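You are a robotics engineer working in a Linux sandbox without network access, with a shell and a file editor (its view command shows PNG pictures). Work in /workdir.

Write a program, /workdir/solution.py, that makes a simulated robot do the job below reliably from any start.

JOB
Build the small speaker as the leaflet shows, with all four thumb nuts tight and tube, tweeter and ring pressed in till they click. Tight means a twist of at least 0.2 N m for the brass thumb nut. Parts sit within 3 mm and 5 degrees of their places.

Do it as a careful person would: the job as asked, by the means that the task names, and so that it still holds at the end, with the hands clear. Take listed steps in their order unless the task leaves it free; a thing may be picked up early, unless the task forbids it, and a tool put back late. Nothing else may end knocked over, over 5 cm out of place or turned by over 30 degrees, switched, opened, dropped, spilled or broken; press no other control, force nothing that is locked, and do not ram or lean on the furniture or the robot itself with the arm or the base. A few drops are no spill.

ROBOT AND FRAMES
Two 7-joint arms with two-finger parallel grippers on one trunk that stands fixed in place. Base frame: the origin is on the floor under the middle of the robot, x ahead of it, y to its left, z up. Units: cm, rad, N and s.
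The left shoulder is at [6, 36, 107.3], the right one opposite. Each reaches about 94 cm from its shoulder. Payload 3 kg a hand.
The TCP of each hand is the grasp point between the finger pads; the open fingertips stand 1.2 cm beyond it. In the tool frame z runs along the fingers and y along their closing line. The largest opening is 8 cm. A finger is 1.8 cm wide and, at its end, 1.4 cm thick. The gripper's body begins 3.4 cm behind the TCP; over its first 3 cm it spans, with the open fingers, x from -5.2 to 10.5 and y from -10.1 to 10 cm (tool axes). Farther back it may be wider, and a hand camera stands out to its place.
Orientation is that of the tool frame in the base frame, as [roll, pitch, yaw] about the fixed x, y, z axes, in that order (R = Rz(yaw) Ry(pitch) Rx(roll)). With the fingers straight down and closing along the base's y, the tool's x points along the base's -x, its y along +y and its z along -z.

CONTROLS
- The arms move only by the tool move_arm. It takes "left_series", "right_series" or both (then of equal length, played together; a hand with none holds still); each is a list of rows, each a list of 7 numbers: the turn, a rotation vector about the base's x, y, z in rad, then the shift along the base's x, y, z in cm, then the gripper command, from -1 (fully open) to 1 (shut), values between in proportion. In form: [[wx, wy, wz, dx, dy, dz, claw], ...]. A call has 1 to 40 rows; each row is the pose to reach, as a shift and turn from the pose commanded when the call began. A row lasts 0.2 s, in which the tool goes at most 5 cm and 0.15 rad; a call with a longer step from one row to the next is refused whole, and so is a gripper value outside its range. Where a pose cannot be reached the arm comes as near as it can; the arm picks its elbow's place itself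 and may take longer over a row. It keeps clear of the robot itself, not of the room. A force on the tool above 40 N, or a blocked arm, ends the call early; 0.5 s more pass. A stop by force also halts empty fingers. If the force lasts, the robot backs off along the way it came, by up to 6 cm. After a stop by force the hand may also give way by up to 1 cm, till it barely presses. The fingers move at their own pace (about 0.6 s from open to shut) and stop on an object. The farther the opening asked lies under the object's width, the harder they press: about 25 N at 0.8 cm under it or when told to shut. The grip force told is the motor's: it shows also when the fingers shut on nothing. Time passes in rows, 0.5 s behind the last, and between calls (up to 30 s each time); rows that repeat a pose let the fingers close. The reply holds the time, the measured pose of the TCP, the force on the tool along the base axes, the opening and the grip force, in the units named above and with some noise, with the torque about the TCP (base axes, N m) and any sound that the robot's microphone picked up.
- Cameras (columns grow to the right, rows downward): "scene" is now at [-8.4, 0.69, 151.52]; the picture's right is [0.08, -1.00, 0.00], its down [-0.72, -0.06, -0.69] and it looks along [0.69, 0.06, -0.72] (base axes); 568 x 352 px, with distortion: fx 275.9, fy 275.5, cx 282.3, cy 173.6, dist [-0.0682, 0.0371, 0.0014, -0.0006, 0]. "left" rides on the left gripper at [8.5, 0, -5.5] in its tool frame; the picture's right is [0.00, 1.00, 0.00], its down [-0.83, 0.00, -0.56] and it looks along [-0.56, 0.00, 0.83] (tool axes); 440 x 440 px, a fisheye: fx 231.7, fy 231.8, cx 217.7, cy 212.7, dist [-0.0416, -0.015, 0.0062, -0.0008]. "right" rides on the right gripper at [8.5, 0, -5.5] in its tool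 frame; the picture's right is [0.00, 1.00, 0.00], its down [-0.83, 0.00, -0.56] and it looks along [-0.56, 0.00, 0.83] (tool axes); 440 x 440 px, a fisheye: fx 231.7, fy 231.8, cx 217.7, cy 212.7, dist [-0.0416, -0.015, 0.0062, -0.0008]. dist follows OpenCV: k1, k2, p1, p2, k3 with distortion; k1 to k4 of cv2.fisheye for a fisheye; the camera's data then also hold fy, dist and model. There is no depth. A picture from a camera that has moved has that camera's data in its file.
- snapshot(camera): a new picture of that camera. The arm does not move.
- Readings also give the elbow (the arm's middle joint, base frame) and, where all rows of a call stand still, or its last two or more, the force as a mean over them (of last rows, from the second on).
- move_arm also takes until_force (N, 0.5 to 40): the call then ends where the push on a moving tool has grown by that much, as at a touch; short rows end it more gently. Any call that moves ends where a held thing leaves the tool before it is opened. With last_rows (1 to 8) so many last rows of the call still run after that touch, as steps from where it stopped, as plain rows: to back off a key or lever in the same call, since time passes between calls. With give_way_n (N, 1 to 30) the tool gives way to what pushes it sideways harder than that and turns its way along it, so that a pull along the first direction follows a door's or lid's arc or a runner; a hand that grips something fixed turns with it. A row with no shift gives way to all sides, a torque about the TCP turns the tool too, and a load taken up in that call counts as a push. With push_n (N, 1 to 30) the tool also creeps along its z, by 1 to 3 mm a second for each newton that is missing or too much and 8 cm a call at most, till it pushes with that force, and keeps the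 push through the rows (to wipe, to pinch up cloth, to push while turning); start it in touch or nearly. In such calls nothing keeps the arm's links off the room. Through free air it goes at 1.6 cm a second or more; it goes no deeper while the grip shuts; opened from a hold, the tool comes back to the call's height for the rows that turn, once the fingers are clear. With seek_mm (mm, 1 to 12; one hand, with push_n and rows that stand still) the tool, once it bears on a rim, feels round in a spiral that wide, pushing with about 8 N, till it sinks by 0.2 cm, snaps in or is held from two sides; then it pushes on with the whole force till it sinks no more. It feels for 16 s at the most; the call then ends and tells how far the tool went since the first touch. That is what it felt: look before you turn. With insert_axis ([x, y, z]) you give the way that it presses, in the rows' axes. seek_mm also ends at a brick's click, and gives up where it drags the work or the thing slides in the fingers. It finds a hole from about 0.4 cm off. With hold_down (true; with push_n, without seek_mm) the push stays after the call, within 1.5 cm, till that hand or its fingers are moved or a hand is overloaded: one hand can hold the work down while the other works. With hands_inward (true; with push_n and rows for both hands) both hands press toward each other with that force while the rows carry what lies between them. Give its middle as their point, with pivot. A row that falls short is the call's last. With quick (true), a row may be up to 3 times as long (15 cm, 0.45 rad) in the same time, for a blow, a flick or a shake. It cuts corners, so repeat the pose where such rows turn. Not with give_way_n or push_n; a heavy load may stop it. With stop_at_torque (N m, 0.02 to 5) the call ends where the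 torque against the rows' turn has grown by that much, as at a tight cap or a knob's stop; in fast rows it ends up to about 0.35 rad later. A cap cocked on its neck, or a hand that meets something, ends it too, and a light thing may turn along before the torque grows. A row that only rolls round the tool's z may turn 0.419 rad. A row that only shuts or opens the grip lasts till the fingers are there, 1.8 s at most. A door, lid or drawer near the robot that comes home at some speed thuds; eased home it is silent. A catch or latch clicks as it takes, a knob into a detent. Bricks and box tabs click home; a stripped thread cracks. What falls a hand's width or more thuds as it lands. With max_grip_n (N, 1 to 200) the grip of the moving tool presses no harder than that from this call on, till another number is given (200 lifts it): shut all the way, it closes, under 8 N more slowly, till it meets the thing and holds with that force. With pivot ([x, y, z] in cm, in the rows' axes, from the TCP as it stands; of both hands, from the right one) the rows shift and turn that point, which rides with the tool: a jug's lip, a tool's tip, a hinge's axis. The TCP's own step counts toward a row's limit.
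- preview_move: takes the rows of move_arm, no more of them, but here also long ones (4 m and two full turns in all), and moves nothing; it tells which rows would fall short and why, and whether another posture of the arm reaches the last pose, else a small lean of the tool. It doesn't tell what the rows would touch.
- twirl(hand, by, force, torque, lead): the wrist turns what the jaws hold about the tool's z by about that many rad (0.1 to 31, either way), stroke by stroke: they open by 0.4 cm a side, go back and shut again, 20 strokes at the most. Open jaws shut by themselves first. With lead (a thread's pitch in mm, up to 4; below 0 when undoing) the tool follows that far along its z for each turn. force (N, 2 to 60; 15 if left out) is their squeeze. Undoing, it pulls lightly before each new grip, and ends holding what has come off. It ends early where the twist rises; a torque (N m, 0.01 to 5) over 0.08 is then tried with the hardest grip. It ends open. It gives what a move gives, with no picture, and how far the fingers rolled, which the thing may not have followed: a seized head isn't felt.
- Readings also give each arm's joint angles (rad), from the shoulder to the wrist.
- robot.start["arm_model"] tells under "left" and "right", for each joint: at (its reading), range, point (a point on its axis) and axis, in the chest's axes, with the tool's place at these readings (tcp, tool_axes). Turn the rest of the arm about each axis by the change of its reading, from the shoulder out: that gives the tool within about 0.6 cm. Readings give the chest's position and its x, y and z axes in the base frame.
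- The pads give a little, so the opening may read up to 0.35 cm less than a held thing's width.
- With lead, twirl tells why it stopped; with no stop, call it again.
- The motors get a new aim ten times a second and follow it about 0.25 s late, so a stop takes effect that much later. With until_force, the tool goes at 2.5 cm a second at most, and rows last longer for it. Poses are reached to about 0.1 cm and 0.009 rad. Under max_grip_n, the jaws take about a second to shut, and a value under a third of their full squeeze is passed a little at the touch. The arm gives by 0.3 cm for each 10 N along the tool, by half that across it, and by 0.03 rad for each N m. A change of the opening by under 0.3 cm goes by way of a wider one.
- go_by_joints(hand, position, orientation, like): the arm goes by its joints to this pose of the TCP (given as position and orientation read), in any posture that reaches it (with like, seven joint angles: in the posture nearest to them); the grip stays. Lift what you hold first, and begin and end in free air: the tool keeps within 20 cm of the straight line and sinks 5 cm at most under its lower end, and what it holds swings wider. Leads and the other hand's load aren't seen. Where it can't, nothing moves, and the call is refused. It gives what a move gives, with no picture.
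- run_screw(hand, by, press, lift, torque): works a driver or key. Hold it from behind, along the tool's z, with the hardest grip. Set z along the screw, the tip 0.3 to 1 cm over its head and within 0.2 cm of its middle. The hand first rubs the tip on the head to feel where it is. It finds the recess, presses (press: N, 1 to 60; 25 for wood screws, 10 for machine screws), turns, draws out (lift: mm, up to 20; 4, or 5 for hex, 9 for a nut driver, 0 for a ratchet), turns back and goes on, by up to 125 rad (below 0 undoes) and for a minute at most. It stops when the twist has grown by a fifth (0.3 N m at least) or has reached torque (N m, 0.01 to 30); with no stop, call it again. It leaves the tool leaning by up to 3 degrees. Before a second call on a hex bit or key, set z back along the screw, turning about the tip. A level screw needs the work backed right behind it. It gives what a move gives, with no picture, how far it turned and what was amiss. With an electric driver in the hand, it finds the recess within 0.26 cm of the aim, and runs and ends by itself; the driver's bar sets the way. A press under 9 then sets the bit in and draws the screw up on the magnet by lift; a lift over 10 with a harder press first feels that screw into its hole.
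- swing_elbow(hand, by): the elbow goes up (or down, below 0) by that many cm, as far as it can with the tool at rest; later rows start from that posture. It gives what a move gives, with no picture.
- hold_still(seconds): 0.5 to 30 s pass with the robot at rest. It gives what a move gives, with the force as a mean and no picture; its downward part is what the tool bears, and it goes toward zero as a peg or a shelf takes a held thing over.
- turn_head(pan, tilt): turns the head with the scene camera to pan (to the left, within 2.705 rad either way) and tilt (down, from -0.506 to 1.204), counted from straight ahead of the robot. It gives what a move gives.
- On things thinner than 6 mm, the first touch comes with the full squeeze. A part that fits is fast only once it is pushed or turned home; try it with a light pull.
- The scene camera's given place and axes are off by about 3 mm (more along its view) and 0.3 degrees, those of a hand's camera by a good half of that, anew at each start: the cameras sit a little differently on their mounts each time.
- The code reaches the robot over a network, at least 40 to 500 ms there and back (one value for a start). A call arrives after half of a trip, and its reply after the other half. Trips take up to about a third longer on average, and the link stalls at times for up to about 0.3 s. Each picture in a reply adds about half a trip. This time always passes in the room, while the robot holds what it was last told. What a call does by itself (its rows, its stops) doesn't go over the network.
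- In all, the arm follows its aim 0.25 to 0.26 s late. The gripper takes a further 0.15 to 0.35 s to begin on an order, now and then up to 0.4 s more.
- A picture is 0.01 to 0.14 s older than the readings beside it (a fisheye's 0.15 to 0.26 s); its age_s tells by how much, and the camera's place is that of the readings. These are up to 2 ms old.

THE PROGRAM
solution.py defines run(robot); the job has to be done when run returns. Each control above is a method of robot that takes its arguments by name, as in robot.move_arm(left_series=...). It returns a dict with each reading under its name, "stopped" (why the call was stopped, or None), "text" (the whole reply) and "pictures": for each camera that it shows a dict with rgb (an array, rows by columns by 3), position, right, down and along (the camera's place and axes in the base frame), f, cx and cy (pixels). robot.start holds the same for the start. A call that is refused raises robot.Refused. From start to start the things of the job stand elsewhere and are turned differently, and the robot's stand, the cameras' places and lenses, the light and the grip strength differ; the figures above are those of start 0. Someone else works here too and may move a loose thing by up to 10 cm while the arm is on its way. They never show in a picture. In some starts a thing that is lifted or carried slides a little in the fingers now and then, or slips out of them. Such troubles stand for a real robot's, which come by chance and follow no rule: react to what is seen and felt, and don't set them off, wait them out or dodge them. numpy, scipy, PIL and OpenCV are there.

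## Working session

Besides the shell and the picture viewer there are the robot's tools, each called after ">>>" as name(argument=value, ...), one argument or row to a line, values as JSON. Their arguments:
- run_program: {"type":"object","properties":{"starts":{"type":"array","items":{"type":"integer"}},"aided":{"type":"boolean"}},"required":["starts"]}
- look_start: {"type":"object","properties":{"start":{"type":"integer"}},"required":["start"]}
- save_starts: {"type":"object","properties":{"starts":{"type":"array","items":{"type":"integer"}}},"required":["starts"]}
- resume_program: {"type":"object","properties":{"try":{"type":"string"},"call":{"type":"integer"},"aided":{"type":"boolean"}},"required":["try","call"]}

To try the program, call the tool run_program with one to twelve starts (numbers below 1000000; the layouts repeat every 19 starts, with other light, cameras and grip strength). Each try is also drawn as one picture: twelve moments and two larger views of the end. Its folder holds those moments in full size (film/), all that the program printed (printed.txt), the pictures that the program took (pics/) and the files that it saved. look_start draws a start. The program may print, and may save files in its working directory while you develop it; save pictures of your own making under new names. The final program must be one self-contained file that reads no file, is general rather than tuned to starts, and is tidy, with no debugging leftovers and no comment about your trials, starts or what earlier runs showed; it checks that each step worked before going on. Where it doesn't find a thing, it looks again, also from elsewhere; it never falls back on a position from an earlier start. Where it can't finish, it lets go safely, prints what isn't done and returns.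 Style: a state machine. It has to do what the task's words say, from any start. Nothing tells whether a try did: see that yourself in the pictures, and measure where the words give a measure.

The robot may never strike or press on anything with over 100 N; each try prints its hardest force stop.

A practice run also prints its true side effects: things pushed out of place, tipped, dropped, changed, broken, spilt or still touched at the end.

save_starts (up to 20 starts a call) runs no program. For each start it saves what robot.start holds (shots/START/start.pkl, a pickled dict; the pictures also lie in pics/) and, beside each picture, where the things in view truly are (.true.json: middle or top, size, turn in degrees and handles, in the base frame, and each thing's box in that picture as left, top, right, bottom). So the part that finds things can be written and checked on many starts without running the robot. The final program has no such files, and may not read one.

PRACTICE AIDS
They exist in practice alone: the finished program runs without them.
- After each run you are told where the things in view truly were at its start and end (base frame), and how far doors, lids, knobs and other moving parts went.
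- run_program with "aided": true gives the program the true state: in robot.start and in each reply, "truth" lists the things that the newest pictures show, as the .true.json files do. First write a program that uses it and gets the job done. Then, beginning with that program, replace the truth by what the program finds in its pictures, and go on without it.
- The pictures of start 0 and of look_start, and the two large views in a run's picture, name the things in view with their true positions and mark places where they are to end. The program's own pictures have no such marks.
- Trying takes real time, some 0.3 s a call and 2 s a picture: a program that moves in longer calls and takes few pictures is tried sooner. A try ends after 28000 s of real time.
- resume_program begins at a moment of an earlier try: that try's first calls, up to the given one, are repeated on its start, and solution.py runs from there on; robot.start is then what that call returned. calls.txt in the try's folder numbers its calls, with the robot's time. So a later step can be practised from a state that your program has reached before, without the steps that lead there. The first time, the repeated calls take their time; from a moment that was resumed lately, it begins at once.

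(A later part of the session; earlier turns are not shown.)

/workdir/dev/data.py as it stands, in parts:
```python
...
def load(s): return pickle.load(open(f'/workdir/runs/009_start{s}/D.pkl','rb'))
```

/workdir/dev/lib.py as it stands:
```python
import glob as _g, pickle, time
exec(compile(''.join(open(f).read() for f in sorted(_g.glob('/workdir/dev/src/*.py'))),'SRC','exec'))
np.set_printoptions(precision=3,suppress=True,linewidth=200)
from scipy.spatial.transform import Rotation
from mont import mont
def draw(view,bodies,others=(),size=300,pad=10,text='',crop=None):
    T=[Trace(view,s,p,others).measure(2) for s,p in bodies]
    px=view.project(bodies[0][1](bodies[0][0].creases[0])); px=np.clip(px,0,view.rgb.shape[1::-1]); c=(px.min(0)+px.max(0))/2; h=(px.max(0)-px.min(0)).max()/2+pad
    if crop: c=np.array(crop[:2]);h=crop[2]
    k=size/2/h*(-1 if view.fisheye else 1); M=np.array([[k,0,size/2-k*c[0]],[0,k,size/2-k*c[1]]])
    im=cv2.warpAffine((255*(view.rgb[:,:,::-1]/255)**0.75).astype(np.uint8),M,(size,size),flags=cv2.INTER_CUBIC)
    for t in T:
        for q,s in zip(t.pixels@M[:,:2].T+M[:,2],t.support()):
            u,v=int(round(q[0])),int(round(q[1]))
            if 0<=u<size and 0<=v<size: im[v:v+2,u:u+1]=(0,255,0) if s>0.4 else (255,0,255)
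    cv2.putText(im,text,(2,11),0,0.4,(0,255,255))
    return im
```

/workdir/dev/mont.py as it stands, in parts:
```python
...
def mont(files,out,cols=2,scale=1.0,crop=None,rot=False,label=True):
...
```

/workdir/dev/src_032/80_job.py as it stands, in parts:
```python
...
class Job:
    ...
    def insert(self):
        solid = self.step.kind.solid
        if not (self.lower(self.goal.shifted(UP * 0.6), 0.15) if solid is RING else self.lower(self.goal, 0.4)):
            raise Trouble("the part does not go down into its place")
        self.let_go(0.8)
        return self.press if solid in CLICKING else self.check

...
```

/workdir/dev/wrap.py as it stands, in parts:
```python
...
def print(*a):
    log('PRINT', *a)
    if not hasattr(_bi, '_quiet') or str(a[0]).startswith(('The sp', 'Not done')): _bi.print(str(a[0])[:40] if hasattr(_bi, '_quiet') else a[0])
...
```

View /tmp/m.png

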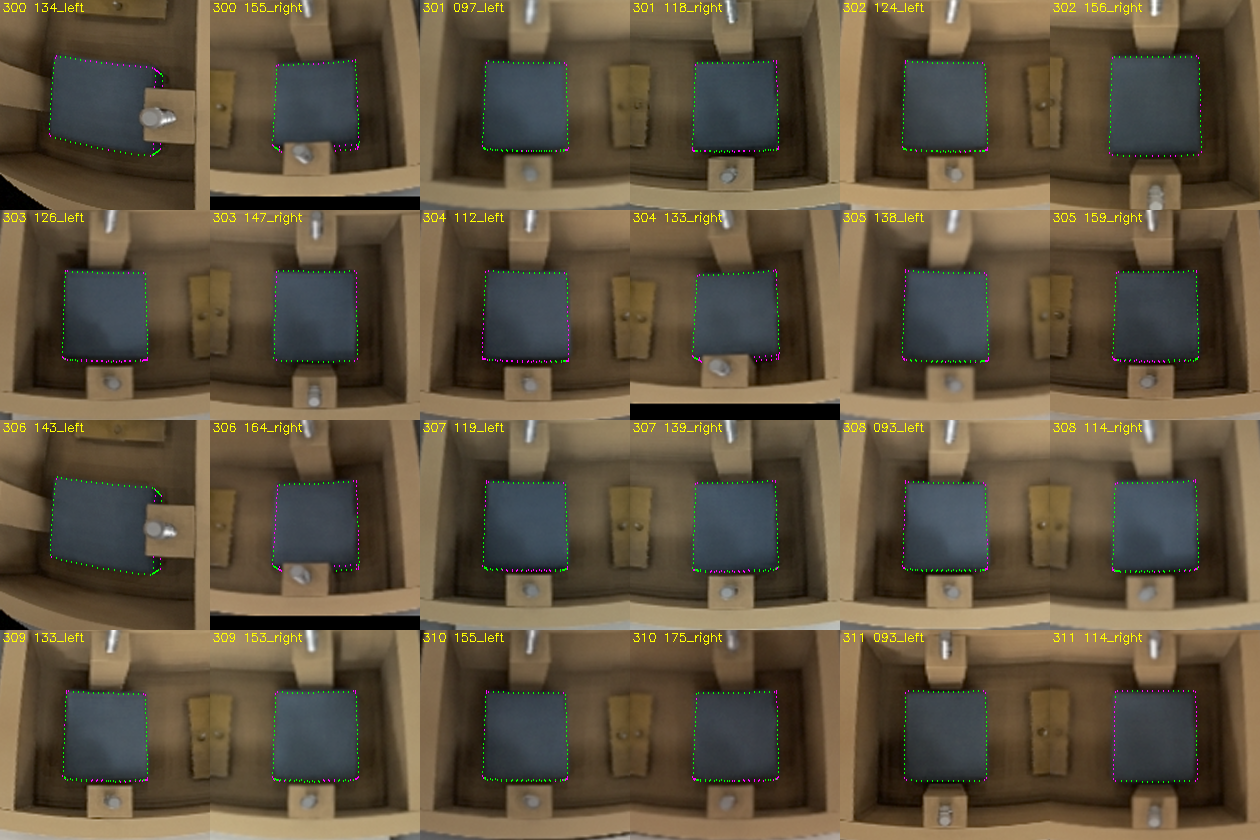

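```bash
cd /workdir/dev; cat > ends.py <<'E'
import numpy as np, math
# true end positions as reported: cabinet, baffle, woofers, nuts, tweeter, ring, tube, gaskets, board
D={300:"76.6,-5.2 76.5,-5.1 76.3,3.3 76.9,-13.7 72.2,3.1 80.4,3.4 81.0,-13.6 72.8,-13.8 78.9,-5.0 78.9,-5.0 73.6,-5.2 76.3,3.3 76.8,-13.6",
301:"71.2,4.5 71.1,4.6 71.4,13.1 70.9,-3.9 75.6,12.9 67.4,13.2 66.9,-3.8 75.1,-4.1 73.5,4.6 73.5,4.6 68.2,4.7 71.4,13.1 70.9,-3.9",
302:"71.4,-12.1 71.4,-12.1 71.7,-3.7 71.3,-20.6 75.7,-3.7 67.5,-3.5 67.2,-20.5 75.4,-20.7 73.8,-12.2 73.8,-12.2 68.5,-12.0 71.7,-3.7 71.2,-20.6",
303:"70.9,-6.6 70.8,-6.7 70.7,1.8 71.0,-15.1 74.9,2.0 66.7,1.8 75.2,-15.0 67.0,-15.2 73.2,-6.7 73.2,-6.7 67.9,-6.8 70.7,1.9 71.0,-15.2 70.9,-6.7",
304:"71.7,1.8 71.6,1.9 71.4,10.4 71.8,-6.6 75.6,10.4 67.4,10.2 67.8,-6.8 76.0,-6.6 74.0,1.9 74.0,1.9 68.7,1.8 71.4,10.4 71.8,-6.6 71.7,1.8",
305:"76.9,-13.7 76.9,-13.8 76.3,-5.3 77.5,-22.2 80.4,-4.9 72.2,-5.5 73.4,-22.4 81.6,-21.9 79.3,-13.6 79.3,-13.6 74.0,-14.0 76.3,-5.3",
306:"77.8,-8.3 77.9,-8.3 77.0,0.1 78.8,-16.8 72.9,-0.2 81.0,0.6 82.8,-16.3 74.7,-17.2 80.3,-8.1 80.3,-8.1 75.0,-8.6 76.9,0.1 78.7,-16.8",
307:"76.0,-4.9 75.9,-5.0 76.0,3.5 75.8,-13.5 80.2,3.6 72.0,3.7 80.0,-13.4 71.8,-13.3 78.3,-5.0 78.3,-5.0 73.0,-4.9 76.0,3.5 75.8,-13.5 76.0,-4.9",
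308:"71.5,4.1 71.6,4.2 72.0,12.7 71.1,-4.3 76.1,12.4 67.9,12.8 75.1,-4.6 66.9,-4.2 74.0,4.0 74.0,4.0 68.7,4.3 72.1,12.7 71.1,-4.3",
309:"75.5,-3.9 75.4,-4.0 75.5,4.5 75.3,-12.5 71.5,4.6 79.7,4.5 71.3,-12.4 79.5,-12.5 77.8,-4.1 77.8,-4.1 72.5,-4.0 75.5,4.6 75.3,-12.5 75.5,-4.0",
310:"76.4,-5.8 76.3,-5.9 76.9,2.6 75.8,-14.3 81.1,2.4 72.9,3.0 80.0,-14.5 71.8,-14.0 78.7,-6.0 78.7,-6.0 73.4,-5.7 76.9,2.7 75.8,-14.3 76.5,-5.7",
311:"66.4,1.1 66.3,1.2 66.7,9.6 66.0,-7.3 70.8,9.4 62.6,9.8 70.1,-7.6 61.9,-7.2 68.7,1.1 68.7,1.1 63.4,1.3 66.8,9.7 65.9,-7.3 66.4,1.1"}
P=np.array([0,8.5j,-8.5j,4.1+8.5j,-4.1+8.5j,4.1-8.5j,-4.1-8.5j,2.37,-2.9])
for s,t in D.items():
    z=np.array([complex(*map(float,w.split(','))) for w in t.split()]); z=z[1:]-z[0]
    q=P[abs(z[:,None]-P).argmin(1)]; a=np.angle((z[3:7]*q[3:7].conj()).sum())
    print(s,'cabinet yaw %.1f'%(math.degrees(a)-90),'worst offset %.2f cm (values rounded to 0.1)'%abs(z-q*np.exp(1j*a)).max())
E
python ends.py; python - <<'E'
import glob,sys; sys.path.insert(0,'/workdir/dev')
from mont import mont
mont([sorted(glob.glob(d+'/pics/*.png'))[-1] for d in sorted(glob.glob('/workdir/runs/032_*'))],'/tmp/e.png',4,0.8,rot=True)
E
```

```text
300 cabinet yaw -88.0 worst offset 0.14 cm (values rounded to 0.1)
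301 cabinet yaw -91.8 worst offset 0.19 cm (values rounded to 0.1)
302 cabinet yaw -91.1 worst offset 0.17 cm (values rounded to 0.1)
303 cabinet yaw -88.9 worst offset 0.18 cm (values rounded to 0.1)
304 cabinet yaw -88.6 worst offset 0.14 cm (values rounded to 0.1)
305 cabinet yaw -86.0 worst offset 0.10 cm (values rounded to 0.1)
306 cabinet yaw -84.0 worst offset 0.15 cm (values rounded to 0.1)
307 cabinet yaw -90.7 worst offset 0.14 cm (values rounded to 0.1)
308 cabinet yaw -93.3 worst offset 0.16 cm (values rounded to 0.1)
309 cabinet yaw -90.7 worst offset 0.19 cm (values rounded to 0.1)
310 cabinet yaw -93.7 worst offset 0.14 cm (values rounded to 0.1)
311 cabinet yaw -92.4 worst offset 0.17 cm (values rounded to 0.1)
```

View /tmp/e.png

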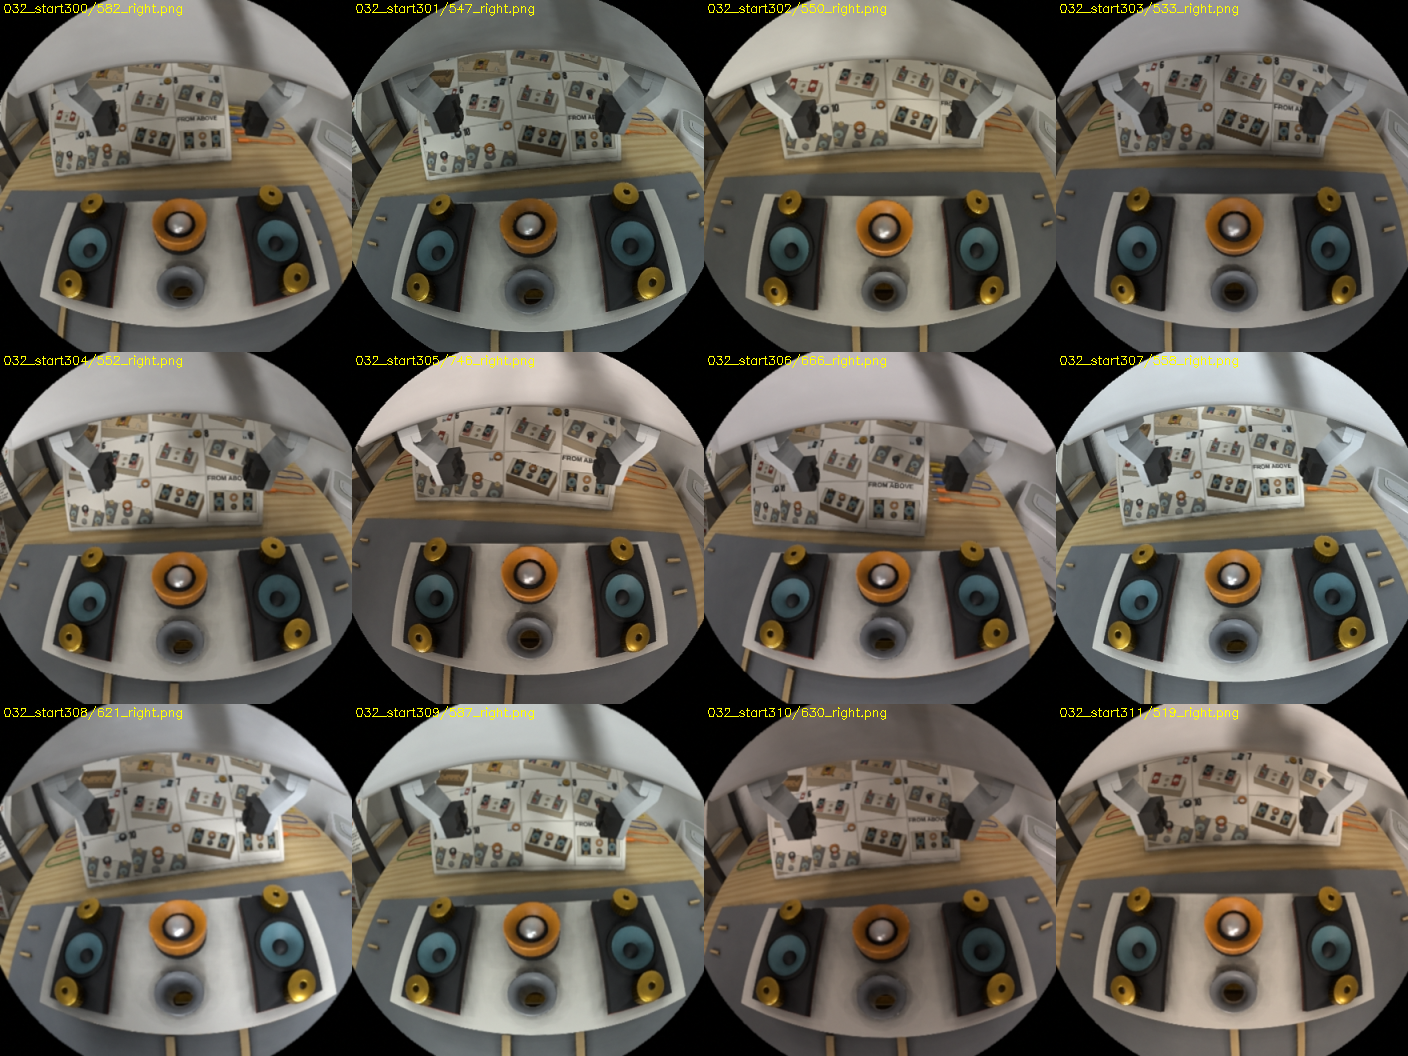

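```bash
cd /workdir; python - <<'E'
import glob,json
for f in sorted(glob.glob('runs/032_start305/pics/*.json')):
    n=int(f.split('/')[-1][:3])
    if n>440: print(f.split('/')[-1][:-5],json.load(open(f))['position'],end='; ')
E
```

```text
441_left [64.47, 18.08, 87.69]; 443_left [60.03, 23.25, 85.98]; 451_left [69.01, -9.52, 93.08]; 452_left [69.01, -9.52, 93.09]; 458_left [68.49, 16.92, 87.71]; 460_left [64.37, 22.26, 86.08]; 469_left [69.41, 8.3, 95.17]; 471_left [71.2, 11.63, 95.34]; 473_left [69.29, 22.65, 87.48]; 475_left [74.91, 24.12, 87.13]; 485_left [67.16, -3.84, 100.36]; 487_left [69.35, 8.19, 95.15]; 489_left [71.22, 11.69, 95.31]; 492_right [71.69, -18.63, 92.67]; 499_right [71.23, -20.6, 94.47]; 501_right [71.21, -20.56, 92.59]; 509_right [71.21, -21.08, 94.63]; 512_left [67.37, 14.3, 87.54]; 515_left [66.02, 6.21, 83.77]; 517_left [69.18, 20.26, 85.57]; 525_left [66.49, -5.8, 100.34]; 527_left [64.27, 18.95, 103.35]; 529_left [73.36, 31.84, 103.41]; 531_left [64.32, 43.02, 103.28]; 533_left [55.35, 31.82, 103.15]; 535_left [55.67, 4.72, 103.28]; 538_left [71.24, 11.47, 103.4]; 540_left [70.21, 7.4, 87.57]; 543_left [64.34, 11.92, 84.93]; 545_left [72.38, 21.33, 85.92]; 552_left [67.96, -11.69, 93.3]; 553_left [67.96, -11.68, 93.31]; 559_left [67.01, 14.05, 87.7]; 561_left [62.99, 19.39, 86.0]; 569_left [67.99, -11.61, 93.25]; 603_left [66.26, -2.76, 98.89]; 606_right [71.1, -21.02, 92.77]; 614_right [72.6, -30.45, 94.69]; 616_right [50.96, 4.52, 86.81]; 619_right [46.68, -0.18, 85.32]; 627_right [88.39, -9.24, 93.31]; 657_right [81.8, -17.89, 98.74]; 661_left [79.31, 29.1, 88.93]; 663_left [76.52, 34.37, 87.56]; 668_left [76.49, 34.26, 84.7]; 675_right [57.66, 14.15, 90.9]; 677_right [57.27, 7.42, 89.39]; 684_right [65.84, -22.08, 94.07]; 691_right [68.95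, -21.95, 96.96]; 693_right [57.81, -45.47, 89.04]; 696_right [51.48, -49.14, 85.09]; 703_right [71.15, -21.82, 92.23]; 711_right [74.24, -21.52, 98.36]; 713_right [69.67, -30.36, 93.74]; 720_right [69.04, -22.77, 95.74]; 722_right [68.65, -34.32, 87.66]; 725_right [63.31, -39.53, 84.78]; 727_right [66.28, -44.86, 85.73]; 734_right [70.73, -14.32, 92.9]; 746_right [73.66, -13.92, 98.41]; 
```

>>> run_program(
  starts=[312,313,314,315,316,317,318,1020,2015,3008,4023,5002],
)

```text
start 312: the program ran to its end; ended at 1046 s after 480 calls; force stops 0; side effects: none; picture: runs/033_start312/film.png
truly, at the start (base frame, cm): open speaker cabinet middle [77.7, -2.3, 79.3], turned -90.0 degrees; crossover board middle [66.0, 36.4, 74.6], turned -93.0 degrees; speaker baffle middle [60.2, -2.5, 74.9], turned -90.0 degrees; damping pad middle [73.9, 38.9, 74.7], turned 16.0 degrees; fibre gasket middle [78.4, 30.2, 74.6], turned -90.0 degrees; small woofer middle [79.0, 19.2, 76.0], turned -87.0 degrees; damping pad middle [55.6, -22.1, 75.0], turned -88.0 degrees; fibre gasket middle [78.9, -34.8, 74.6], turned -90.0 degrees; small woofer middle [65.6, -24.7, 76.0], turned 96.0 degrees; brass thumb nut middle [65.2, 21.9, 74.5], turned -127.0 degrees; brass thumb nut middle [53.8, 26.8, 74.5], turned 9.0 degrees; brass thumb nut middle [49.1, -46.5, 73.7], turned 43.0 degrees; brass thumb nut middle [82.9, -43.5, 73.7], turned -6.0 degrees; dome tweeter middle [68.5, -44.4, 74.8], turned 160.0 degrees; waveguide ring middle [64.9, -32.7, 74.4], turned 132.0 degrees; bass tube middle [54.4, 33.5, 76.0], turned -126.0 degrees
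truly, at the end (base frame, cm): open speaker cabinet middle [74.7, -3.7, 79.3], turned -89.0 degrees; crossover board middle [74.7, -3.7, 76.3], turned -89.0 degrees; speaker baffle middle [74.8, -3.7, 82.2], turned -89.0 degrees; fibre gasket middle [74.7, 4.8, 82.8], turned -89.0 degrees; small woofer middle [74.6, 4.8, 81.8], turned -89.0 degrees; fibre gasket middle [74.8, -12.2, 82.8], turned -89.0 degrees; small woofer middle [74.8, -12.2, 81.8], turned 91.0 degrees; brass thumb nut middle [78.7, 4.8, 84.6], turned -75.0 degrees; brass thumb nut middle [70.5, 4.7, 84.6], turned 106.0 degrees; brass thumb nut middle [70.7, -12.3, 84.6], turned -132.0 degrees; brass thumb nut middle [78.9, -12.2, 84.6], turned 81.0 degrees; dome tweeter middle [77.2, -3.6, 83.0], turned 161.0 degrees; waveguide ring middle [77.2, -3.6, 84.3], turned 112.0 degrees; bass tube middle [71.9, -3.7, 81.4], turned -116.0 degrees
The speaker is built.

start 313: the program ran to its end; ended at 382 s after 167 calls; force stops 0; side effects: none; picture: runs/033_start313/film.png
truly, at the start (base frame, cm): open speaker cabinet middle [71.5, -7.7, 79.3], turned -90.0 degrees; crossover board middle [57.9, 22.9, 74.7], turned 95.0 degrees; speaker baffle middle [54.0, -7.7, 74.9], turned -90.0 degrees; damping pad middle [48.5, 11.6, 75.0], turned 159.0 degrees; fibre gasket middle [72.5, 24.8, 74.6], turned -90.0 degrees; small woofer middle [82.3, 22.8, 76.0], turned 179.0 degrees; damping pad middle [61.8, -27.6, 75.0], turned 19.0 degrees; fibre gasket middle [72.5, -40.2, 74.6], turned -90.0 degrees; small woofer middle [76.7, -31.0, 76.0], turned -109.0 degrees; brass thumb nut middle [63.7, 34.6, 73.7], turned 30.0 degrees; brass thumb nut middle [52.8, 34.7,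 73.7], turned 131.0 degrees; brass thumb nut middle [59.2, -39.4, 74.5], turned 80.0 degrees; brass thumb nut middle [48.0, -31.4, 74.5], turned 149.0 degrees; dome tweeter middle [63.4, -49.6, 74.8], turned 15.0 degrees; waveguide ring middle [47.8, -42.0, 74.4], turned -84.0 degrees; bass tube middle [60.8, 12.6, 76.0], turned 147.0 degrees
truly, at the end (base frame, cm): open speaker cabinet middle [71.5, -7.7, 79.3], turned -90.0 degrees; crossover board middle [54.0, 20.2, 74.7], turned 120.0 degrees; speaker baffle middle [54.0, -7.7, 74.9], turned -90.0 degrees; damping pad middle [48.5, 11.6, 75.0], turned 159.0 degrees; fibre gasket middle [72.5, 24.8, 74.6], turned -90.0 degrees; small woofer middle [82.3, 22.8, 76.0], turned 179.0 degrees; damping pad middle [61.8, -27.6, 75.0], turned 19.0 degrees; fibre gasket middle [72.5, -40.2, 74.6], turned -90.0 degrees; small woofer middle [76.7, -31.0, 76.0], turned -109.0 degrees; brass thumb nut middle [63.7, 34.6, 73.7], turned 30.0 degrees; brass thumb nut middle [52.8, 34.7, 73.7], turned 131.0 degrees; brass thumb nut middle [59.2, -39.4, 74.5], turned 80.0 degrees; brass thumb nut middle [48.0, -31.4, 74.5], turned 149.0 degrees; dome tweeter middle [63.4, -49.6, 74.8], turned 15.0 degrees; waveguide ring middle [47.8, -42.0, 74.4], turned -84.0 degrees; bass tube middle [57.2, 16.9, 76.0], turned 166.0 degrees
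board: the fingers did not get around the board
board: the fingers did not get around the board
board: the fingers did not get around the board
board: the board is not where it was
board: the fingers did not get around the board
board: the fingers did not get around the board
board: the fingers did not get around the board
board: the board is not where it was
board: the fingers did not get around the board
board: the fingers did not get around the board
board: the fingers did not get around the board
Not done: board, left pad, right pad, baffle, right gasket, left gasket, left woofer, right woofer, right front nut, right rear nut, left front nut, left rear nut, tube, tweeter, ring

start 314: the program ran to its end; ended at 1090 s after 534 calls; force stops 0; side effects: none; picture: runs/033_start314/film.png
truly, at the start (base frame, cm): open speaker cabinet middle [76.5, -2.7, 79.3], turned -90.0 degrees; crossover board middle [65.7, 29.5, 74.7], turned -4.0 degrees; speaker baffle middle [59.0, -2.7, 74.9], turned -90.0 degrees; damping pad middle [69.0, 37.9, 74.7], turned 43.0 degrees; fibre gasket middle [77.5, 29.8, 74.6], turned -90.0 degrees; small woofer middle [78.0, 18.8, 76.0], turned -87.0 degrees; damping pad middle [64.1, -29.2, 75.0], turned -62.0 degrees; fibre gasket middle [77.5, -35.2, 74.6], turned -90.0 degrees; small woofer middle [78.0, -24.2, 76.0], turned -93.0 degrees; brass thumb nut middle [56.5, 39.5, 73.7], turned -135.0 degrees; brass thumb nut middle [55.5, 26.2, 74.5], turned 19.0 degrees; brass thumb nut middle [50.6, -33.1, 74.0], turned 150.0 degrees; brass thumb nut middle [66.5, -46.0, 73.7], turned -151.0 degrees; dome tweeter middle [66.0, -40.1, 75.6], turned -88.0 degrees; waveguide ring middle [56.5, -45.3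, 73.6], turned 174.0 degrees; bass tube middle [67.1, 22.3, 76.0], turned 17.0 degrees
truly, at the end (base frame, cm): open speaker cabinet middle [71.5, 1.1, 79.3], turned -93.0 degrees; crossover board middle [71.6, 1.1, 76.3], turned 87.0 degrees; speaker baffle middle [71.5, 1.2, 82.2], turned -93.0 degrees; fibre gasket middle [72.0, 9.7, 82.8], turned -93.0 degrees; small woofer middle [72.0, 9.7, 81.8], turned -93.0 degrees; fibre gasket middle [70.9, -7.3, 82.8], turned -93.0 degrees; small woofer middle [71.0, -7.3, 81.8], turned -93.0 degrees; brass thumb nut middle [68.0, 9.8, 84.6], turned -179.0 degrees; brass thumb nut middle [76.1, 9.3, 84.6], turned 61.0 degrees; brass thumb nut middle [75.1, -7.6, 84.6], turned -53.0 degrees; brass thumb nut middle [66.9, -7.1, 84.6], turned 92.0 degrees; dome tweeter middle [73.9, 1.1, 83.0], turned -87.0 degrees; waveguide ring middle [73.9, 1.1, 84.3], turned -117.0 degrees; bass tube middle [68.6, 1.4, 81.4], turned 70.0 degrees
The speaker is built.

start 315: the program ran to its end; ended at 986 s after 459 calls; force stops 0; side effects: none; picture: runs/033_start315/film.png
truly, at the start (base frame, cm): open speaker cabinet middle [71.5, -7.7, 79.3], turned -90.0 degrees; crossover board middle [55.5, 30.5, 74.7], turned 145.0 degrees; speaker baffle middle [54.0, -7.7, 74.9], turned -90.0 degrees; damping pad middle [58.6, 17.1, 75.0], turned -170.0 degrees; fibre gasket middle [72.5, 24.8, 74.6], turned -90.0 degrees; small woofer middle [74.9, 15.6, 76.0], turned -118.0 degrees; damping pad middle [60.0, -29.2, 75.0], turned -86.0 degrees; fibre gasket middle [72.5, -40.2, 74.6], turned -90.0 degrees; small woofer middle [69.5, -30.3, 76.0], turned -5.0 degrees; brass thumb nut middle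 [66.3, 35.2, 73.7], turned -128.0 degrees; brass thumb nut middle [51.9, 21.1, 74.5], turned 73.0 degrees; brass thumb nut middle [45.4, -25.4, 73.9], turned 173.0 degrees; brass thumb nut middle [49.0, -36.8, 74.5], turned -10.0 degrees; dome tweeter middle [46.3, -49.1, 74.8], turned -5.0 degrees; waveguide ring middle [58.3, -44.0, 74.4], turned 140.0 degrees; bass tube middle [47.1, 27.9, 76.0], turned -94.0 degrees
truly, at the end (base frame, cm): open speaker cabinet middle [66.2, -9.5, 79.3], turned -90.0 degrees; crossover board middle [66.2, -9.6, 76.3], turned 90.0 degrees; speaker baffle middle [66.1, -9.6, 82.2], turned -90.0 degrees; fibre gasket middle [66.0, -1.0, 82.8], turned -90.0 degrees; small woofer middle [66.1, -1.0, 81.8], turned -89.0 degrees; fibre gasket middle [66.1, -18.0, 82.8], turned -90.0 degrees; small woofer middle [66.2, -18.0, 81.8], turned -90.0 degrees; brass thumb nut middle [62.0, -1.1, 84.6], turned -32.0 degrees; brass thumb nut middle [70.2, -1.0, 84.6], turned 134.0 degrees; brass thumb nut middle [70.3, -18.0, 84.6], turned -7.0 degrees; brass thumb nut middle [62.1, -18.1, 84.6], turned 150.0 degrees; dome tweeter middle [68.5, -9.6, 83.0], turned 4.0 degrees; waveguide ring middle [68.5, -9.6, 84.3], turned 140.0 degrees; bass tube middle [63.2, -9.6, 81.4], turned -79.0 degrees
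The speaker is built.

start 316: the program ran to its end; ended at 1286 s after 594 calls; force stops 0; side effects: none; picture: runs/033_start316/film.png
truly, at the start (base frame, cm): open speaker cabinet middle [81.5, 2.3, 79.3], turned -90.0 degrees; crossover board middle [69.0, 37.5, 74.7], turned -70.0 degrees; speaker baffle middle [64.0, 2.3, 74.9], turned -90.0 degrees; damping pad middle [69.2, 22.6, 75.0], turned 67.0 degrees; fibre gasket middle [82.5, 34.8, 74.6], turned -90.0 degrees; small woofer middle [83.0, 23.8, 76.0], turned -87.0 degrees; damping pad middle [75.6, -16.4, 75.0], turned -89.0 degrees; fibre gasket middle [82.5, -30.2, 74.6], turned -90.0 degrees; small woofer middle [86.3, -20.7, 76.0], turned -2.0 degrees; brass thumb nut middle [60.3, 36.5, 74.5], turned -66.0 degrees; brass thumb nut middle [57.4, 44.2, 73.7], turned 50.0 degrees; brass thumb nut middle [62.3, -22.3, 74.5], turned 77.0 degrees; brass thumb nut middle [55.8, -26.5, 74.1], turned -55.0 degrees; dome tweeter middle [63.2, -39.0, 74.8], turned 132.0 degrees; waveguide ring middle [70.5, -40.9, 73.6], turned -86.0 degrees; bass tube middle [78.0, 44.7, 75.2], turned -164.0 degrees
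truly, at the end (base frame, cm): open speaker cabinet middle [76.3, -5.5, 79.3], turned -92.0 degrees; crossover board middle [76.3, -5.6, 76.3], turned -92.0 degrees; speaker baffle middle [76.2, -5.4, 82.2], turned -92.0 degrees; fibre gasket middle [76.6, 3.0, 82.8], turned -92.0 degrees; small woofer middle [76.6, 3.0, 81.8], turned -92.0 degrees; fibre gasket middle [75.9, -13.9, 82.8], turned -92.0 degrees; small woofer middle [76.0, -13.9, 81.8], turned -92.0 degrees; brass thumb nut middle [80.7, 2.8, 84.6], turned -7.0 degrees; brass thumb nut middle [72.5, 3.1, 84.6], turned 14.0 degrees; brass thumb nut middle [80.0, -14.2, 84.6], turned -123.0 degrees; brass thumb nut middle [71.9, -13.9, 84.6], turned 163.0 degrees; dome tweeter middle [78.6, -5.5, 83.0], turned 129.0 degrees; waveguide ring middle [78.6, -5.5, 84.3], turned -34.0 degrees; bass tube middle [73.3, -5.3, 81.4], turned -178.0 degrees
right woofer: the woofer slipped out of the fingers
The speaker is built.

start 317: the program ran to its end; ended at 1315 s after 535 calls; force stops 0; side effects: none; picture: runs/033_start317/film.png
truly, at the start (base frame, cm): open speaker cabinet middle [76.5, 2.3, 79.3], turned -90.0 degrees; crossover board middle [60.3, 31.5, 74.7], turned -75.0 degrees; speaker baffle middle [59.0, 2.3, 74.9], turned -90.0 degrees; damping pad middle [62.8, 22.8, 75.0], turned 143.0 degrees; fibre gasket middle [77.5, 34.8, 74.6], turned -90.0 degrees; small woofer middle [81.1, 24.1, 76.0], turned 99.0 degrees; damping pad middle [53.9, -38.7, 74.7], turned 32.0 degrees; fibre gasket middle [77.5, -30.2, 74.6], turned -90.0 degrees; small woofer middle [78.0, -19.2, 76.0], turned -93.0 degrees; brass thumb nut middle [71.5, 28.0, 74.5], turned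 2.0 degrees; brass thumb nut middle [62.1, 41.3, 74.0], turned 8.0 degrees; brass thumb nut middle [83.8, -38.9, 73.7], turned 0.0 degrees; brass thumb nut middle [88.9, -26.7, 74.2], turned 97.0 degrees; dome tweeter middle [65.5, -37.9, 75.1], turned -68.0 degrees; waveguide ring middle [65.5, -24.2, 74.4], turned -35.0 degrees; bass tube middle [54.2, 43.9, 75.2], turned 162.0 degrees
truly, at the end (base frame, cm): open speaker cabinet middle [71.4, 4.5, 79.3], turned -92.0 degrees; speaker baffle middle [71.4, 4.6, 82.2], turned -92.0 degrees; fibre gasket middle [71.7, 13.0, 82.8], turned -92.0 degrees; small woofer middle [71.7, 13.0, 81.8], turned 88.0 degrees; fibre gasket middle [71.2, -4.0, 82.8], turned -92.0 degrees; small woofer middle [71.2, -3.9, 81.8], turned -92.0 degrees; brass thumb nut middle [75.8, 12.9, 84.6], turned 145.0 degrees; brass thumb nut middle [67.6, 13.2, 84.6], turned -46.0 degrees; brass thumb nut middle [67.1, -3.8, 84.6], turned -87.0 degrees; brass thumb nut middle [75.3, -4.1, 84.6], turned -20.0 degrees; dome tweeter middle [73.8, 4.5, 83.0], turned 32.0 degrees; waveguide ring middle [68.0, -26.8, 74.4], turned -43.0 degrees; bass tube middle [68.5, 4.7, 81.4], turned 149.0 degrees
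ring: the arm fell short of its goal
ring: the arm fell short of its goal
ring: the arm fell short of its goal
ring: the arm fell short of its goal
ring: the arm fell short of its goal
ring: the arm fell short of its goal
ring: the arm fell short of its goal
ring: the arm fell short of its goal
ring: the arm fell short of its goal
ring: the arm fell short of its goal
ring: the arm fell short of its goal
Not done: ring

start 318: the program ran to its end; ended at 1186 s after 574 calls; force stops 0; side effects: none; picture: runs/033_start318/film.png
truly, at the start (base frame, cm): open speaker cabinet middle [71.5, 2.3, 79.3], turned -90.0 degrees; crossover board middle [72.2, 44.9, 73.9], turned -55.0 degrees; speaker baffle middle [54.0, 2.3, 74.9], turned -90.0 degrees; damping pad middle [62.3, 25.5, 75.0], turned -47.0 degrees; fibre gasket middle [72.5, 34.8, 74.6], turned -90.0 degrees; small woofer middle [73.0, 23.8, 76.0], turned -87.0 degrees; damping pad middle [58.1, -40.6, 74.2], turned 10.0 degrees; fibre gasket middle [72.5, -30.2, 74.6], turned -90.0 degrees; small woofer middle [75.0, -19.0, 76.0], turned -65.0 degrees; brass thumb nut middle [45.6, 25.9, 74.1], turned 141.0 degrees; brass thumb nut middle [61.2, 39.5, 74.5], turned -41.0 degrees; brass thumb nut middle [56.6, -16.1, 74.5], turned 110.0 degrees; brass thumb nut middle [51.5, -37.9, 73.7], turned 34.0 degrees; dome tweeter middle [73.7, -38.3, 74.8], turned 151.0 degrees; waveguide ring middle [63.2, -28.7, 74.4], turned 3.0 degrees; bass tube middle [54.4, 44.8, 74.6], turned -9.0 degrees
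truly, at the end (base frame, cm): open speaker cabinet middle [66.8, 0.7, 79.3], turned -88.0 degrees; crossover board middle [66.8, 0.7, 76.3], turned -88.0 degrees; speaker baffle middle [66.8, 0.8, 82.2], turned -88.0 degrees; fibre gasket middle [66.4, 9.3, 82.8], turned -88.0 degrees; small woofer middle [66.4, 9.3, 81.8], turned -88.0 degrees; fibre gasket middle [67.1, -7.7, 82.8], turned -88.0 degrees; small woofer middle [67.1, -7.7, 81.8], turned -88.0 degrees; brass thumb nut middle [70.6, 9.3, 84.6], turned 167.0 degrees; brass thumb nut middle [62.4, 9.0, 84.6], turned -49.0 degrees; brass thumb nut middle [71.2, -7.7, 84.6], turned -85.0 degrees; brass thumb nut middle [63.0, -8.0, 84.6], turned -145.0 degrees; dome tweeter middle [69.2, 0.9, 83.0], turned 159.0 degrees; waveguide ring middle [69.2, 0.9, 84.3], turned -10.0 degrees; bass tube middle [63.9, 0.6, 81.4], turned 168.0 degrees
baffle: the baffle slipped out of the fingers
right front nut: the nut slipped out of the fingers
tube: the tube is not where it was
tube: the part does not go down into its place
The speaker is built.

start 1020: the program ran to its end; ended at 1086 s after 515 calls; force stops 0; side effects: none; picture: runs/033_start1020/film.png
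truly, at the start (base frame, cm): open speaker cabinet middle [76.5, 2.3, 79.3], turned -90.0 degrees; crossover board middle [60.3, 31.5, 74.7], turned -75.0 degrees; speaker baffle middle [59.0, 2.3, 74.9], turned -90.0 degrees; damping pad middle [62.8, 22.8, 75.0], turned 143.0 degrees; fibre gasket middle [77.5, 34.8, 74.6], turned -90.0 degrees; small woofer middle [81.1, 24.1, 76.0], turned 99.0 degrees; damping pad middle [53.9, -38.7, 74.7], turned 32.0 degrees; fibre gasket middle [77.5, -30.2, 74.6], turned -90.0 degrees; small woofer middle [78.0, -19.2, 76.0], turned -93.0 degrees; brass thumb nut middle [71.5, 28.0, 74.5], turned 2.0 degrees; brass thumb nut middle [62.1, 41.3, 74.0], turned 8.0 degrees; brass thumb nut middle [83.8, -38.9, 73.7], turned 0.0 degrees; brass thumb nut middle [88.9, -26.7, 74.2], turned 97.0 degrees; dome tweeter middle [65.5, -37.9, 75.1], turned -68.0 degrees; waveguide ring middle [65.5, -24.2, 74.4], turned -35.0 degrees; bass tube middle [54.2, 43.9, 75.2], turned 162.0 degrees
truly, at the end (base frame, cm): open speaker cabinet middle [71.3, 3.6, 79.3], turned -88.0 degrees; crossover board middle [71.3, 3.5, 76.3], turned -88.0 degrees; speaker baffle middle [71.2, 3.6, 82.2], turned -88.0 degrees; fibre gasket middle [70.9, 12.0, 82.8], turned -87.0 degrees; small woofer middle [70.9, 12.1, 81.8], turned 92.0 degrees; fibre gasket middle [71.5, -4.8, 82.8], turned -88.0 degrees; small woofer middle [71.5, -4.9, 81.8], turned -88.0 degrees; brass thumb nut middle [75.1, 12.2, 84.6], turned 130.0 degrees; brass thumb nut middle [66.9, 11.9, 84.6], turned 10.0 degrees; brass thumb nut middle [67.5, -5.1, 84.6], turned -71.0 degrees; brass thumb nut middle [75.7, -4.8, 84.6], turned 5.0 degrees; dome tweeter middle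 [73.6, 3.7, 83.0], turned 57.0 degrees; waveguide ring middle [73.6, 3.7, 84.3], turned -51.0 degrees; bass tube middle [68.3, 3.5, 81.4], turned 142.0 degrees
The speaker is built.

start 2015: the program ran to its end; ended at 1437 s after 681 calls; force stops 0; side effects: none; picture: runs/033_start2015/film.png
truly, at the start (base frame, cm): open speaker cabinet middle [81.5, -7.7, 79.3], turned -90.0 degrees; crossover board middle [59.9, 33.4, 74.4], turned -29.0 degrees; speaker baffle middle [64.0, -7.7, 74.9], turned -90.0 degrees; damping pad middle [72.2, 23.6, 75.0], turned -90.0 degrees; fibre gasket middle [82.5, 24.8, 74.6], turned -90.0 degrees; small woofer middle [86.5, 14.7, 76.0], turned -106.0 degrees; damping pad middle [71.7, -29.1, 75.0], turned -139.0 degrees; fibre gasket middle [82.5, -40.2, 74.6], turned -90.0 degrees; small woofer middle [86.5, -30.5, 76.0], turned 75.0 degrees; brass thumb nut middle [54.9, -0.6, 73.7], turned -7.0 degrees; brass thumb nut middle [74.2, 31.7, 74.2], turned 6.0 degrees; brass thumb nut middle [73.9, -50.3, 73.7], turned 54.0 degrees; brass thumb nut middle [58.2, -44.5, 74.5], turned 67.0 degrees; dome tweeter middle [61.1, -51.0, 74.8], turned -14.0 degrees; waveguide ring middle [72.8, -39.3, 74.4], turned -91.0 degrees; bass tube middle [86.0, 34.1, 75.2], turned -87.0 degrees
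truly, at the end (base frame, cm): open speaker cabinet middle [76.7, -14.2, 79.3], turned -88.0 degrees; speaker baffle middle [76.7, -14.2, 82.2], turned -88.0 degrees; fibre gasket middle [76.4, -5.7, 82.8], turned -88.0 degrees; small woofer middle [76.4, -5.7, 81.8], turned -88.0 degrees; fibre gasket middle [76.9, -22.7, 82.8], turned -88.0 degrees; small woofer middle [77.0, -22.7, 81.8], turned -88.0 degrees; brass thumb nut middle [80.5, -5.6, 84.6], turned 84.0 degrees; brass thumb nut middle [72.3, -5.8, 84.6], turned -169.0 degrees; brass thumb nut middle [72.8, -22.8, 84.6], turned -61.0 degrees; brass thumb nut middle [81.0, -22.6, 84.6], turned -102.0 degrees; waveguide ring middle [79.1, -14.2, 84.3], turned -140.0 degrees; bass tube middle [73.8, -14.3, 81.4], turned -123.0 degrees
left rear nut: the nut slipped out of the fingers
left rear nut: the nut slipped out of the fingers
The speaker is built.

start 3008: the program ran to its end; ended at 1339 s after 607 calls; force stops 0; side effects: none; picture: runs/033_start3008/film.png
truly, at the start (base frame, cm): open speaker cabinet middle [81.5, -2.7, 79.3], turned -90.0 degrees; crossover board middle [60.9, 30.8, 74.7], turned -74.0 degrees; speaker baffle middle [64.0, -2.7, 74.9], turned -90.0 degrees; damping pad middle [65.5, 18.3, 75.0], turned 104.0 degrees; fibre gasket middle [82.5, 29.8, 74.6], turned -90.0 degrees; small woofer middle [83.0, 18.8, 76.0], turned -87.0 degrees; damping pad middle [60.4, -36.5, 75.0], turned -100.0 degrees; fibre gasket middle [82.5, -35.2, 74.6], turned -90.0 degrees; small woofer middle [83.0, -24.2, 76.0], turned -93.0 degrees; brass thumb nut middle [55.7, 22.4, 74.1], turned 97.0 degrees; brass thumb nut middle [60.5, 40.6, 73.7], turned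 -162.0 degrees; brass thumb nut middle [73.3, -23.4, 74.5], turned 89.0 degrees; brass thumb nut middle [60.2, -43.6, 73.7], turned 125.0 degrees; dome tweeter middle [86.8, -44.0, 74.8], turned -153.0 degrees; waveguide ring middle [69.4, -37.8, 74.4], turned 152.0 degrees; bass tube middle [81.9, 39.4, 75.2], turned -99.0 degrees
truly, at the end (base frame, cm): open speaker cabinet middle [76.7, -6.9, 79.3], turned -93.0 degrees; crossover board middle [76.6, -6.8, 76.3], turned -92.0 degrees; speaker baffle middle [76.7, -6.8, 82.2], turned -93.0 degrees; fibre gasket middle [77.1, 1.7, 82.8], turned -93.0 degrees; small woofer middle [77.1, 1.6, 81.8], turned -93.0 degrees; fibre gasket middle [76.2, -15.3, 82.8], turned -93.0 degrees; small woofer middle [76.2, -15.3, 81.8], turned -93.0 degrees; brass thumb nut middle [81.2, 1.4, 84.6], turned 156.0 degrees; brass thumb nut middle [73.0, 1.8, 84.6], turned -73.0 degrees; brass thumb nut middle [80.3, -15.6, 84.6], turned -162.0 degrees; brass thumb nut middle [72.1, -15.1, 84.6], turned 34.0 degrees; dome tweeter middle [79.1, -6.9, 83.0], turned 159.0 degrees; waveguide ring middle [79.1, -6.9, 84.3], turned 154.0 degrees; bass tube middle [73.8, -6.6, 81.4], turned -106.0 degrees
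The speaker is built.

start 4023: the program ran to its end; ended at 1108 s after 532 calls; force stops 0; side effects: none; picture: runs/033_start4023/film.png
truly, at the start (base frame, cm): open speaker cabinet middle [71.5, 2.3, 79.3], turned -90.0 degrees; crossover board middle [72.2, 44.9, 73.9], turned -55.0 degrees; speaker baffle middle [54.0, 2.3, 74.9], turned -90.0 degrees; damping pad middle [62.3, 25.5, 75.0], turned -47.0 degrees; fibre gasket middle [72.5, 34.8, 74.6], turned -90.0 degrees; small woofer middle [73.0, 23.8, 76.0], turned -87.0 degrees; damping pad middle [58.1, -40.6, 74.2], turned 10.0 degrees; fibre gasket middle [72.5, -30.2, 74.6], turned -90.0 degrees; small woofer middle [75.0, -19.0, 76.0], turned -65.0 degrees; brass thumb nut middle [45.6, 25.9, 74.1], turned 141.0 degrees; brass thumb nut middle [61.2, 39.5, 74.5], turned -41.0 degrees; brass thumb nut middle [56.6, -16.1, 74.5], turned 110.0 degrees; brass thumb nut middle [51.5, -37.9, 73.7], turned 34.0 degrees; dome tweeter middle [73.8, -38.2, 74.8], turned 151.0 degrees; waveguide ring middle [63.2, -28.7, 74.4], turned 3.0 degrees; bass tube middle [54.4, 44.8, 74.6], turned -9.0 degrees
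truly, at the end (base frame, cm): open speaker cabinet middle [66.5, 1.0, 79.3], turned -88.0 degrees; crossover board middle [66.6, 0.9, 76.3], turned -88.0 degrees; speaker baffle middle [66.6, 1.0, 82.2], turned -88.0 degrees; fibre gasket middle [66.3, 9.5, 82.8], turned -88.0 degrees; small woofer middle [66.3, 9.5, 81.8], turned -88.0 degrees; fibre gasket middle [66.8, -7.4, 82.8], turned -88.0 degrees; small woofer middle [66.9, -7.5, 81.8], turned -88.0 degrees; brass thumb nut middle [70.3, 9.6, 84.6], turned 62.0 degrees; brass thumb nut middle [62.1, 9.3, 84.6], turned -42.0 degrees; brass thumb nut middle [70.9, -7.4, 84.6], turned -98.0 degrees; brass thumb nut middle [62.7, -7.7, 84.6], turned 147.0 degrees; dome tweeter middle [69.0, 1.1, 83.0], turned 167.0 degrees; waveguide ring middle [69.0, 1.1, 84.3], turned 2.0 degrees; bass tube middle [63.7, 0.9, 81.4], turned -164.0 degrees
The speaker is built.

start 5002: the program ran to its end; ended at 931 s after 490 calls; force stops 1, the hardest at 40 N; side effects: none; picture: runs/033_start5002/film.png
truly, at the start (base frame, cm): open speaker cabinet middle [80.6, -4.5, 79.3], turned -89.0 degrees; crossover board middle [63.6, 39.9, 73.9], turned -160.0 degrees; speaker baffle middle [63.1, -4.6, 74.9], turned -89.0 degrees; damping pad middle [69.4, 14.4, 75.0], turned 168.0 degrees; fibre gasket middle [81.3, 28.0, 74.6], turned -89.0 degrees; small woofer middle [81.9, 17.0, 76.0], turned -86.0 degrees; damping pad middle [72.0, -40.4, 75.0], turned -10.0 degrees; fibre gasket middle [81.9, -37.0, 74.6], turned -89.0 degrees; small woofer middle [79.8, -26.3, 76.0], turned -175.0 degrees; brass thumb nut middle [76.0, 34.5, 74.0], turned 30.0 degrees; brass thumb nut middle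 [55.9, 22.9, 74.5], turned 18.0 degrees; brass thumb nut middle [55.2, -37.2, 74.1], turned 84.0 degrees; brass thumb nut middle [73.6, -33.5, 74.5], turned -75.0 degrees; dome tweeter middle [57.6, -22.8, 75.6], turned -102.0 degrees; waveguide ring middle [66.5, -27.3, 74.4], turned -114.0 degrees; bass tube middle [81.9, 38.8, 74.6], turned -164.0 degrees
truly, at the end (base frame, cm): open speaker cabinet middle [75.4, -2.0, 79.3], turned -90.0 degrees; speaker baffle middle [75.3, -1.9, 82.2], turned -90.0 degrees; fibre gasket middle [75.4, 6.6, 82.8], turned -90.0 degrees; small woofer middle [75.4, 6.6, 81.8], turned -90.0 degrees; damping pad middle [75.5, -10.4, 76.2], turned -90.0 degrees; fibre gasket middle [75.3, -10.4, 82.8], turned -90.0 degrees; small woofer middle [70.0, -33.9, 76.3], turned 30.0 degrees; brass thumb nut middle [76.0, 34.5, 74.0], turned 30.0 degrees; brass thumb nut middle [55.9, 22.9, 74.5], turned 18.0 degrees; brass thumb nut middle [55.2, -37.2, 74.1], turned 84.0 degrees; dome tweeter middle [57.6, -22.8, 75.6], turned -102.0 degrees; waveguide ring middle [66.6, -27.0, 74.4], turned -116.0 degrees; bass tube middle [81.9, 38.8, 74.6], turned -164.0 degrees
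right gasket: the woofer slipped out of the fingers
right woofer: the fingers did not get around the woofer
right woofer: the woofer slipped out of the fingers
right woofer: the woofer is not where it was
right woofer: the woofer is not where it was
right woofer: the woofer is not where it was
Not done: right woofer, right front nut, right rear nut, left front nut, left rear nut, tube, tweeter, ring
```

```bash
cd /workdir; python - <<'E'
import glob,sys,json; sys.path.insert(0,'/workdir/dev')
from mont import mont
fs=sorted(glob.glob('runs/033_start313/pics/*.png'))
print([ (f.split('/')[-1][:-4],json.load(open(f[:-3]+'json'))['position']) for f in fs[18:]])
mont(fs[18:30],'/tmp/m.png',4,0.8,rot=True)
E
```

```text
[('042_left', [50.56, 12.1, 105.47]), ('045_left', [59.46, 25.24, 105.38]), ('047_left', [50.52, 36.21, 105.29]), ('050_left', [41.4, 25.04, 105.16]), ('054_right', [53.44, 27.54, 88.1]), ('057_right', [49.53, 22.04, 86.6]), ('065_right', [62.37, 18.08, 88.19]), ('067_right', [66.4, 23.59, 86.62]), ('075_right', [68.28, -9.16, 103.4]), ('079_left', [54.24, 17.32, 87.91]), ('081_left', [49.28, 22.16, 86.46]), ('088_left', [64.93, -3.44, 102.37]), ('091_left', [61.43, 28.37, 87.98]), ('093_left', [66.36, 23.57, 86.54]), ('097_left', [64.97, -3.52, 102.28]), ('099_left', [54.49, 21.99, 95.4]), ('101_left', [55.81, 25.6, 95.29]), ('105_right', [53.36, 27.4, 88.22]), ('107_right', [49.32, 22.11, 86.42]), ('114_right', [68.21, -9.17, 103.27]), ('117_right', [62.35, 18.01, 88.1]), ('119_right', [66.37, 23.41, 86.5]), ('126_right', [68.32, -8.96, 103.6]), ('129_left', [54.46, 17.29, 88.3]), ('131_left', [49.37, 22.07, 86.49]), ('138_left', [64.98, -3.68, 102.26]), ('141_left', [61.43, 28.36, 88.22]), ('143_left', [66.37, 23.6, 86.6]), ('146_left', [65.15, -3.53, 102.28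]), ('149_left', [54.67, 21.97, 95.32]), ('151_left', [55.89, 25.54, 95.45]), ('154_right', [53.51, 27.49, 88.19]), ('157_right', [47.41, 21.88, 83.99]), ('163_right', [68.29, -9.07, 103.66]), ('166_right', [62.29, 18.14, 88.42]), ('168_right', [63.71, 23.39, 88.61]), ('175_right', [68.23, -9.14, 103.25]), ('177_right', [51.93, 25.6, 88.05]), ('179_right', [49.35, 18.43, 85.3]), ('184_right', [49.64, 18.65, 82.33]), ('191_right', [47.96, 22.67, 88.22]), ('193_right', [46.75, 16.01, 86.53])]
```

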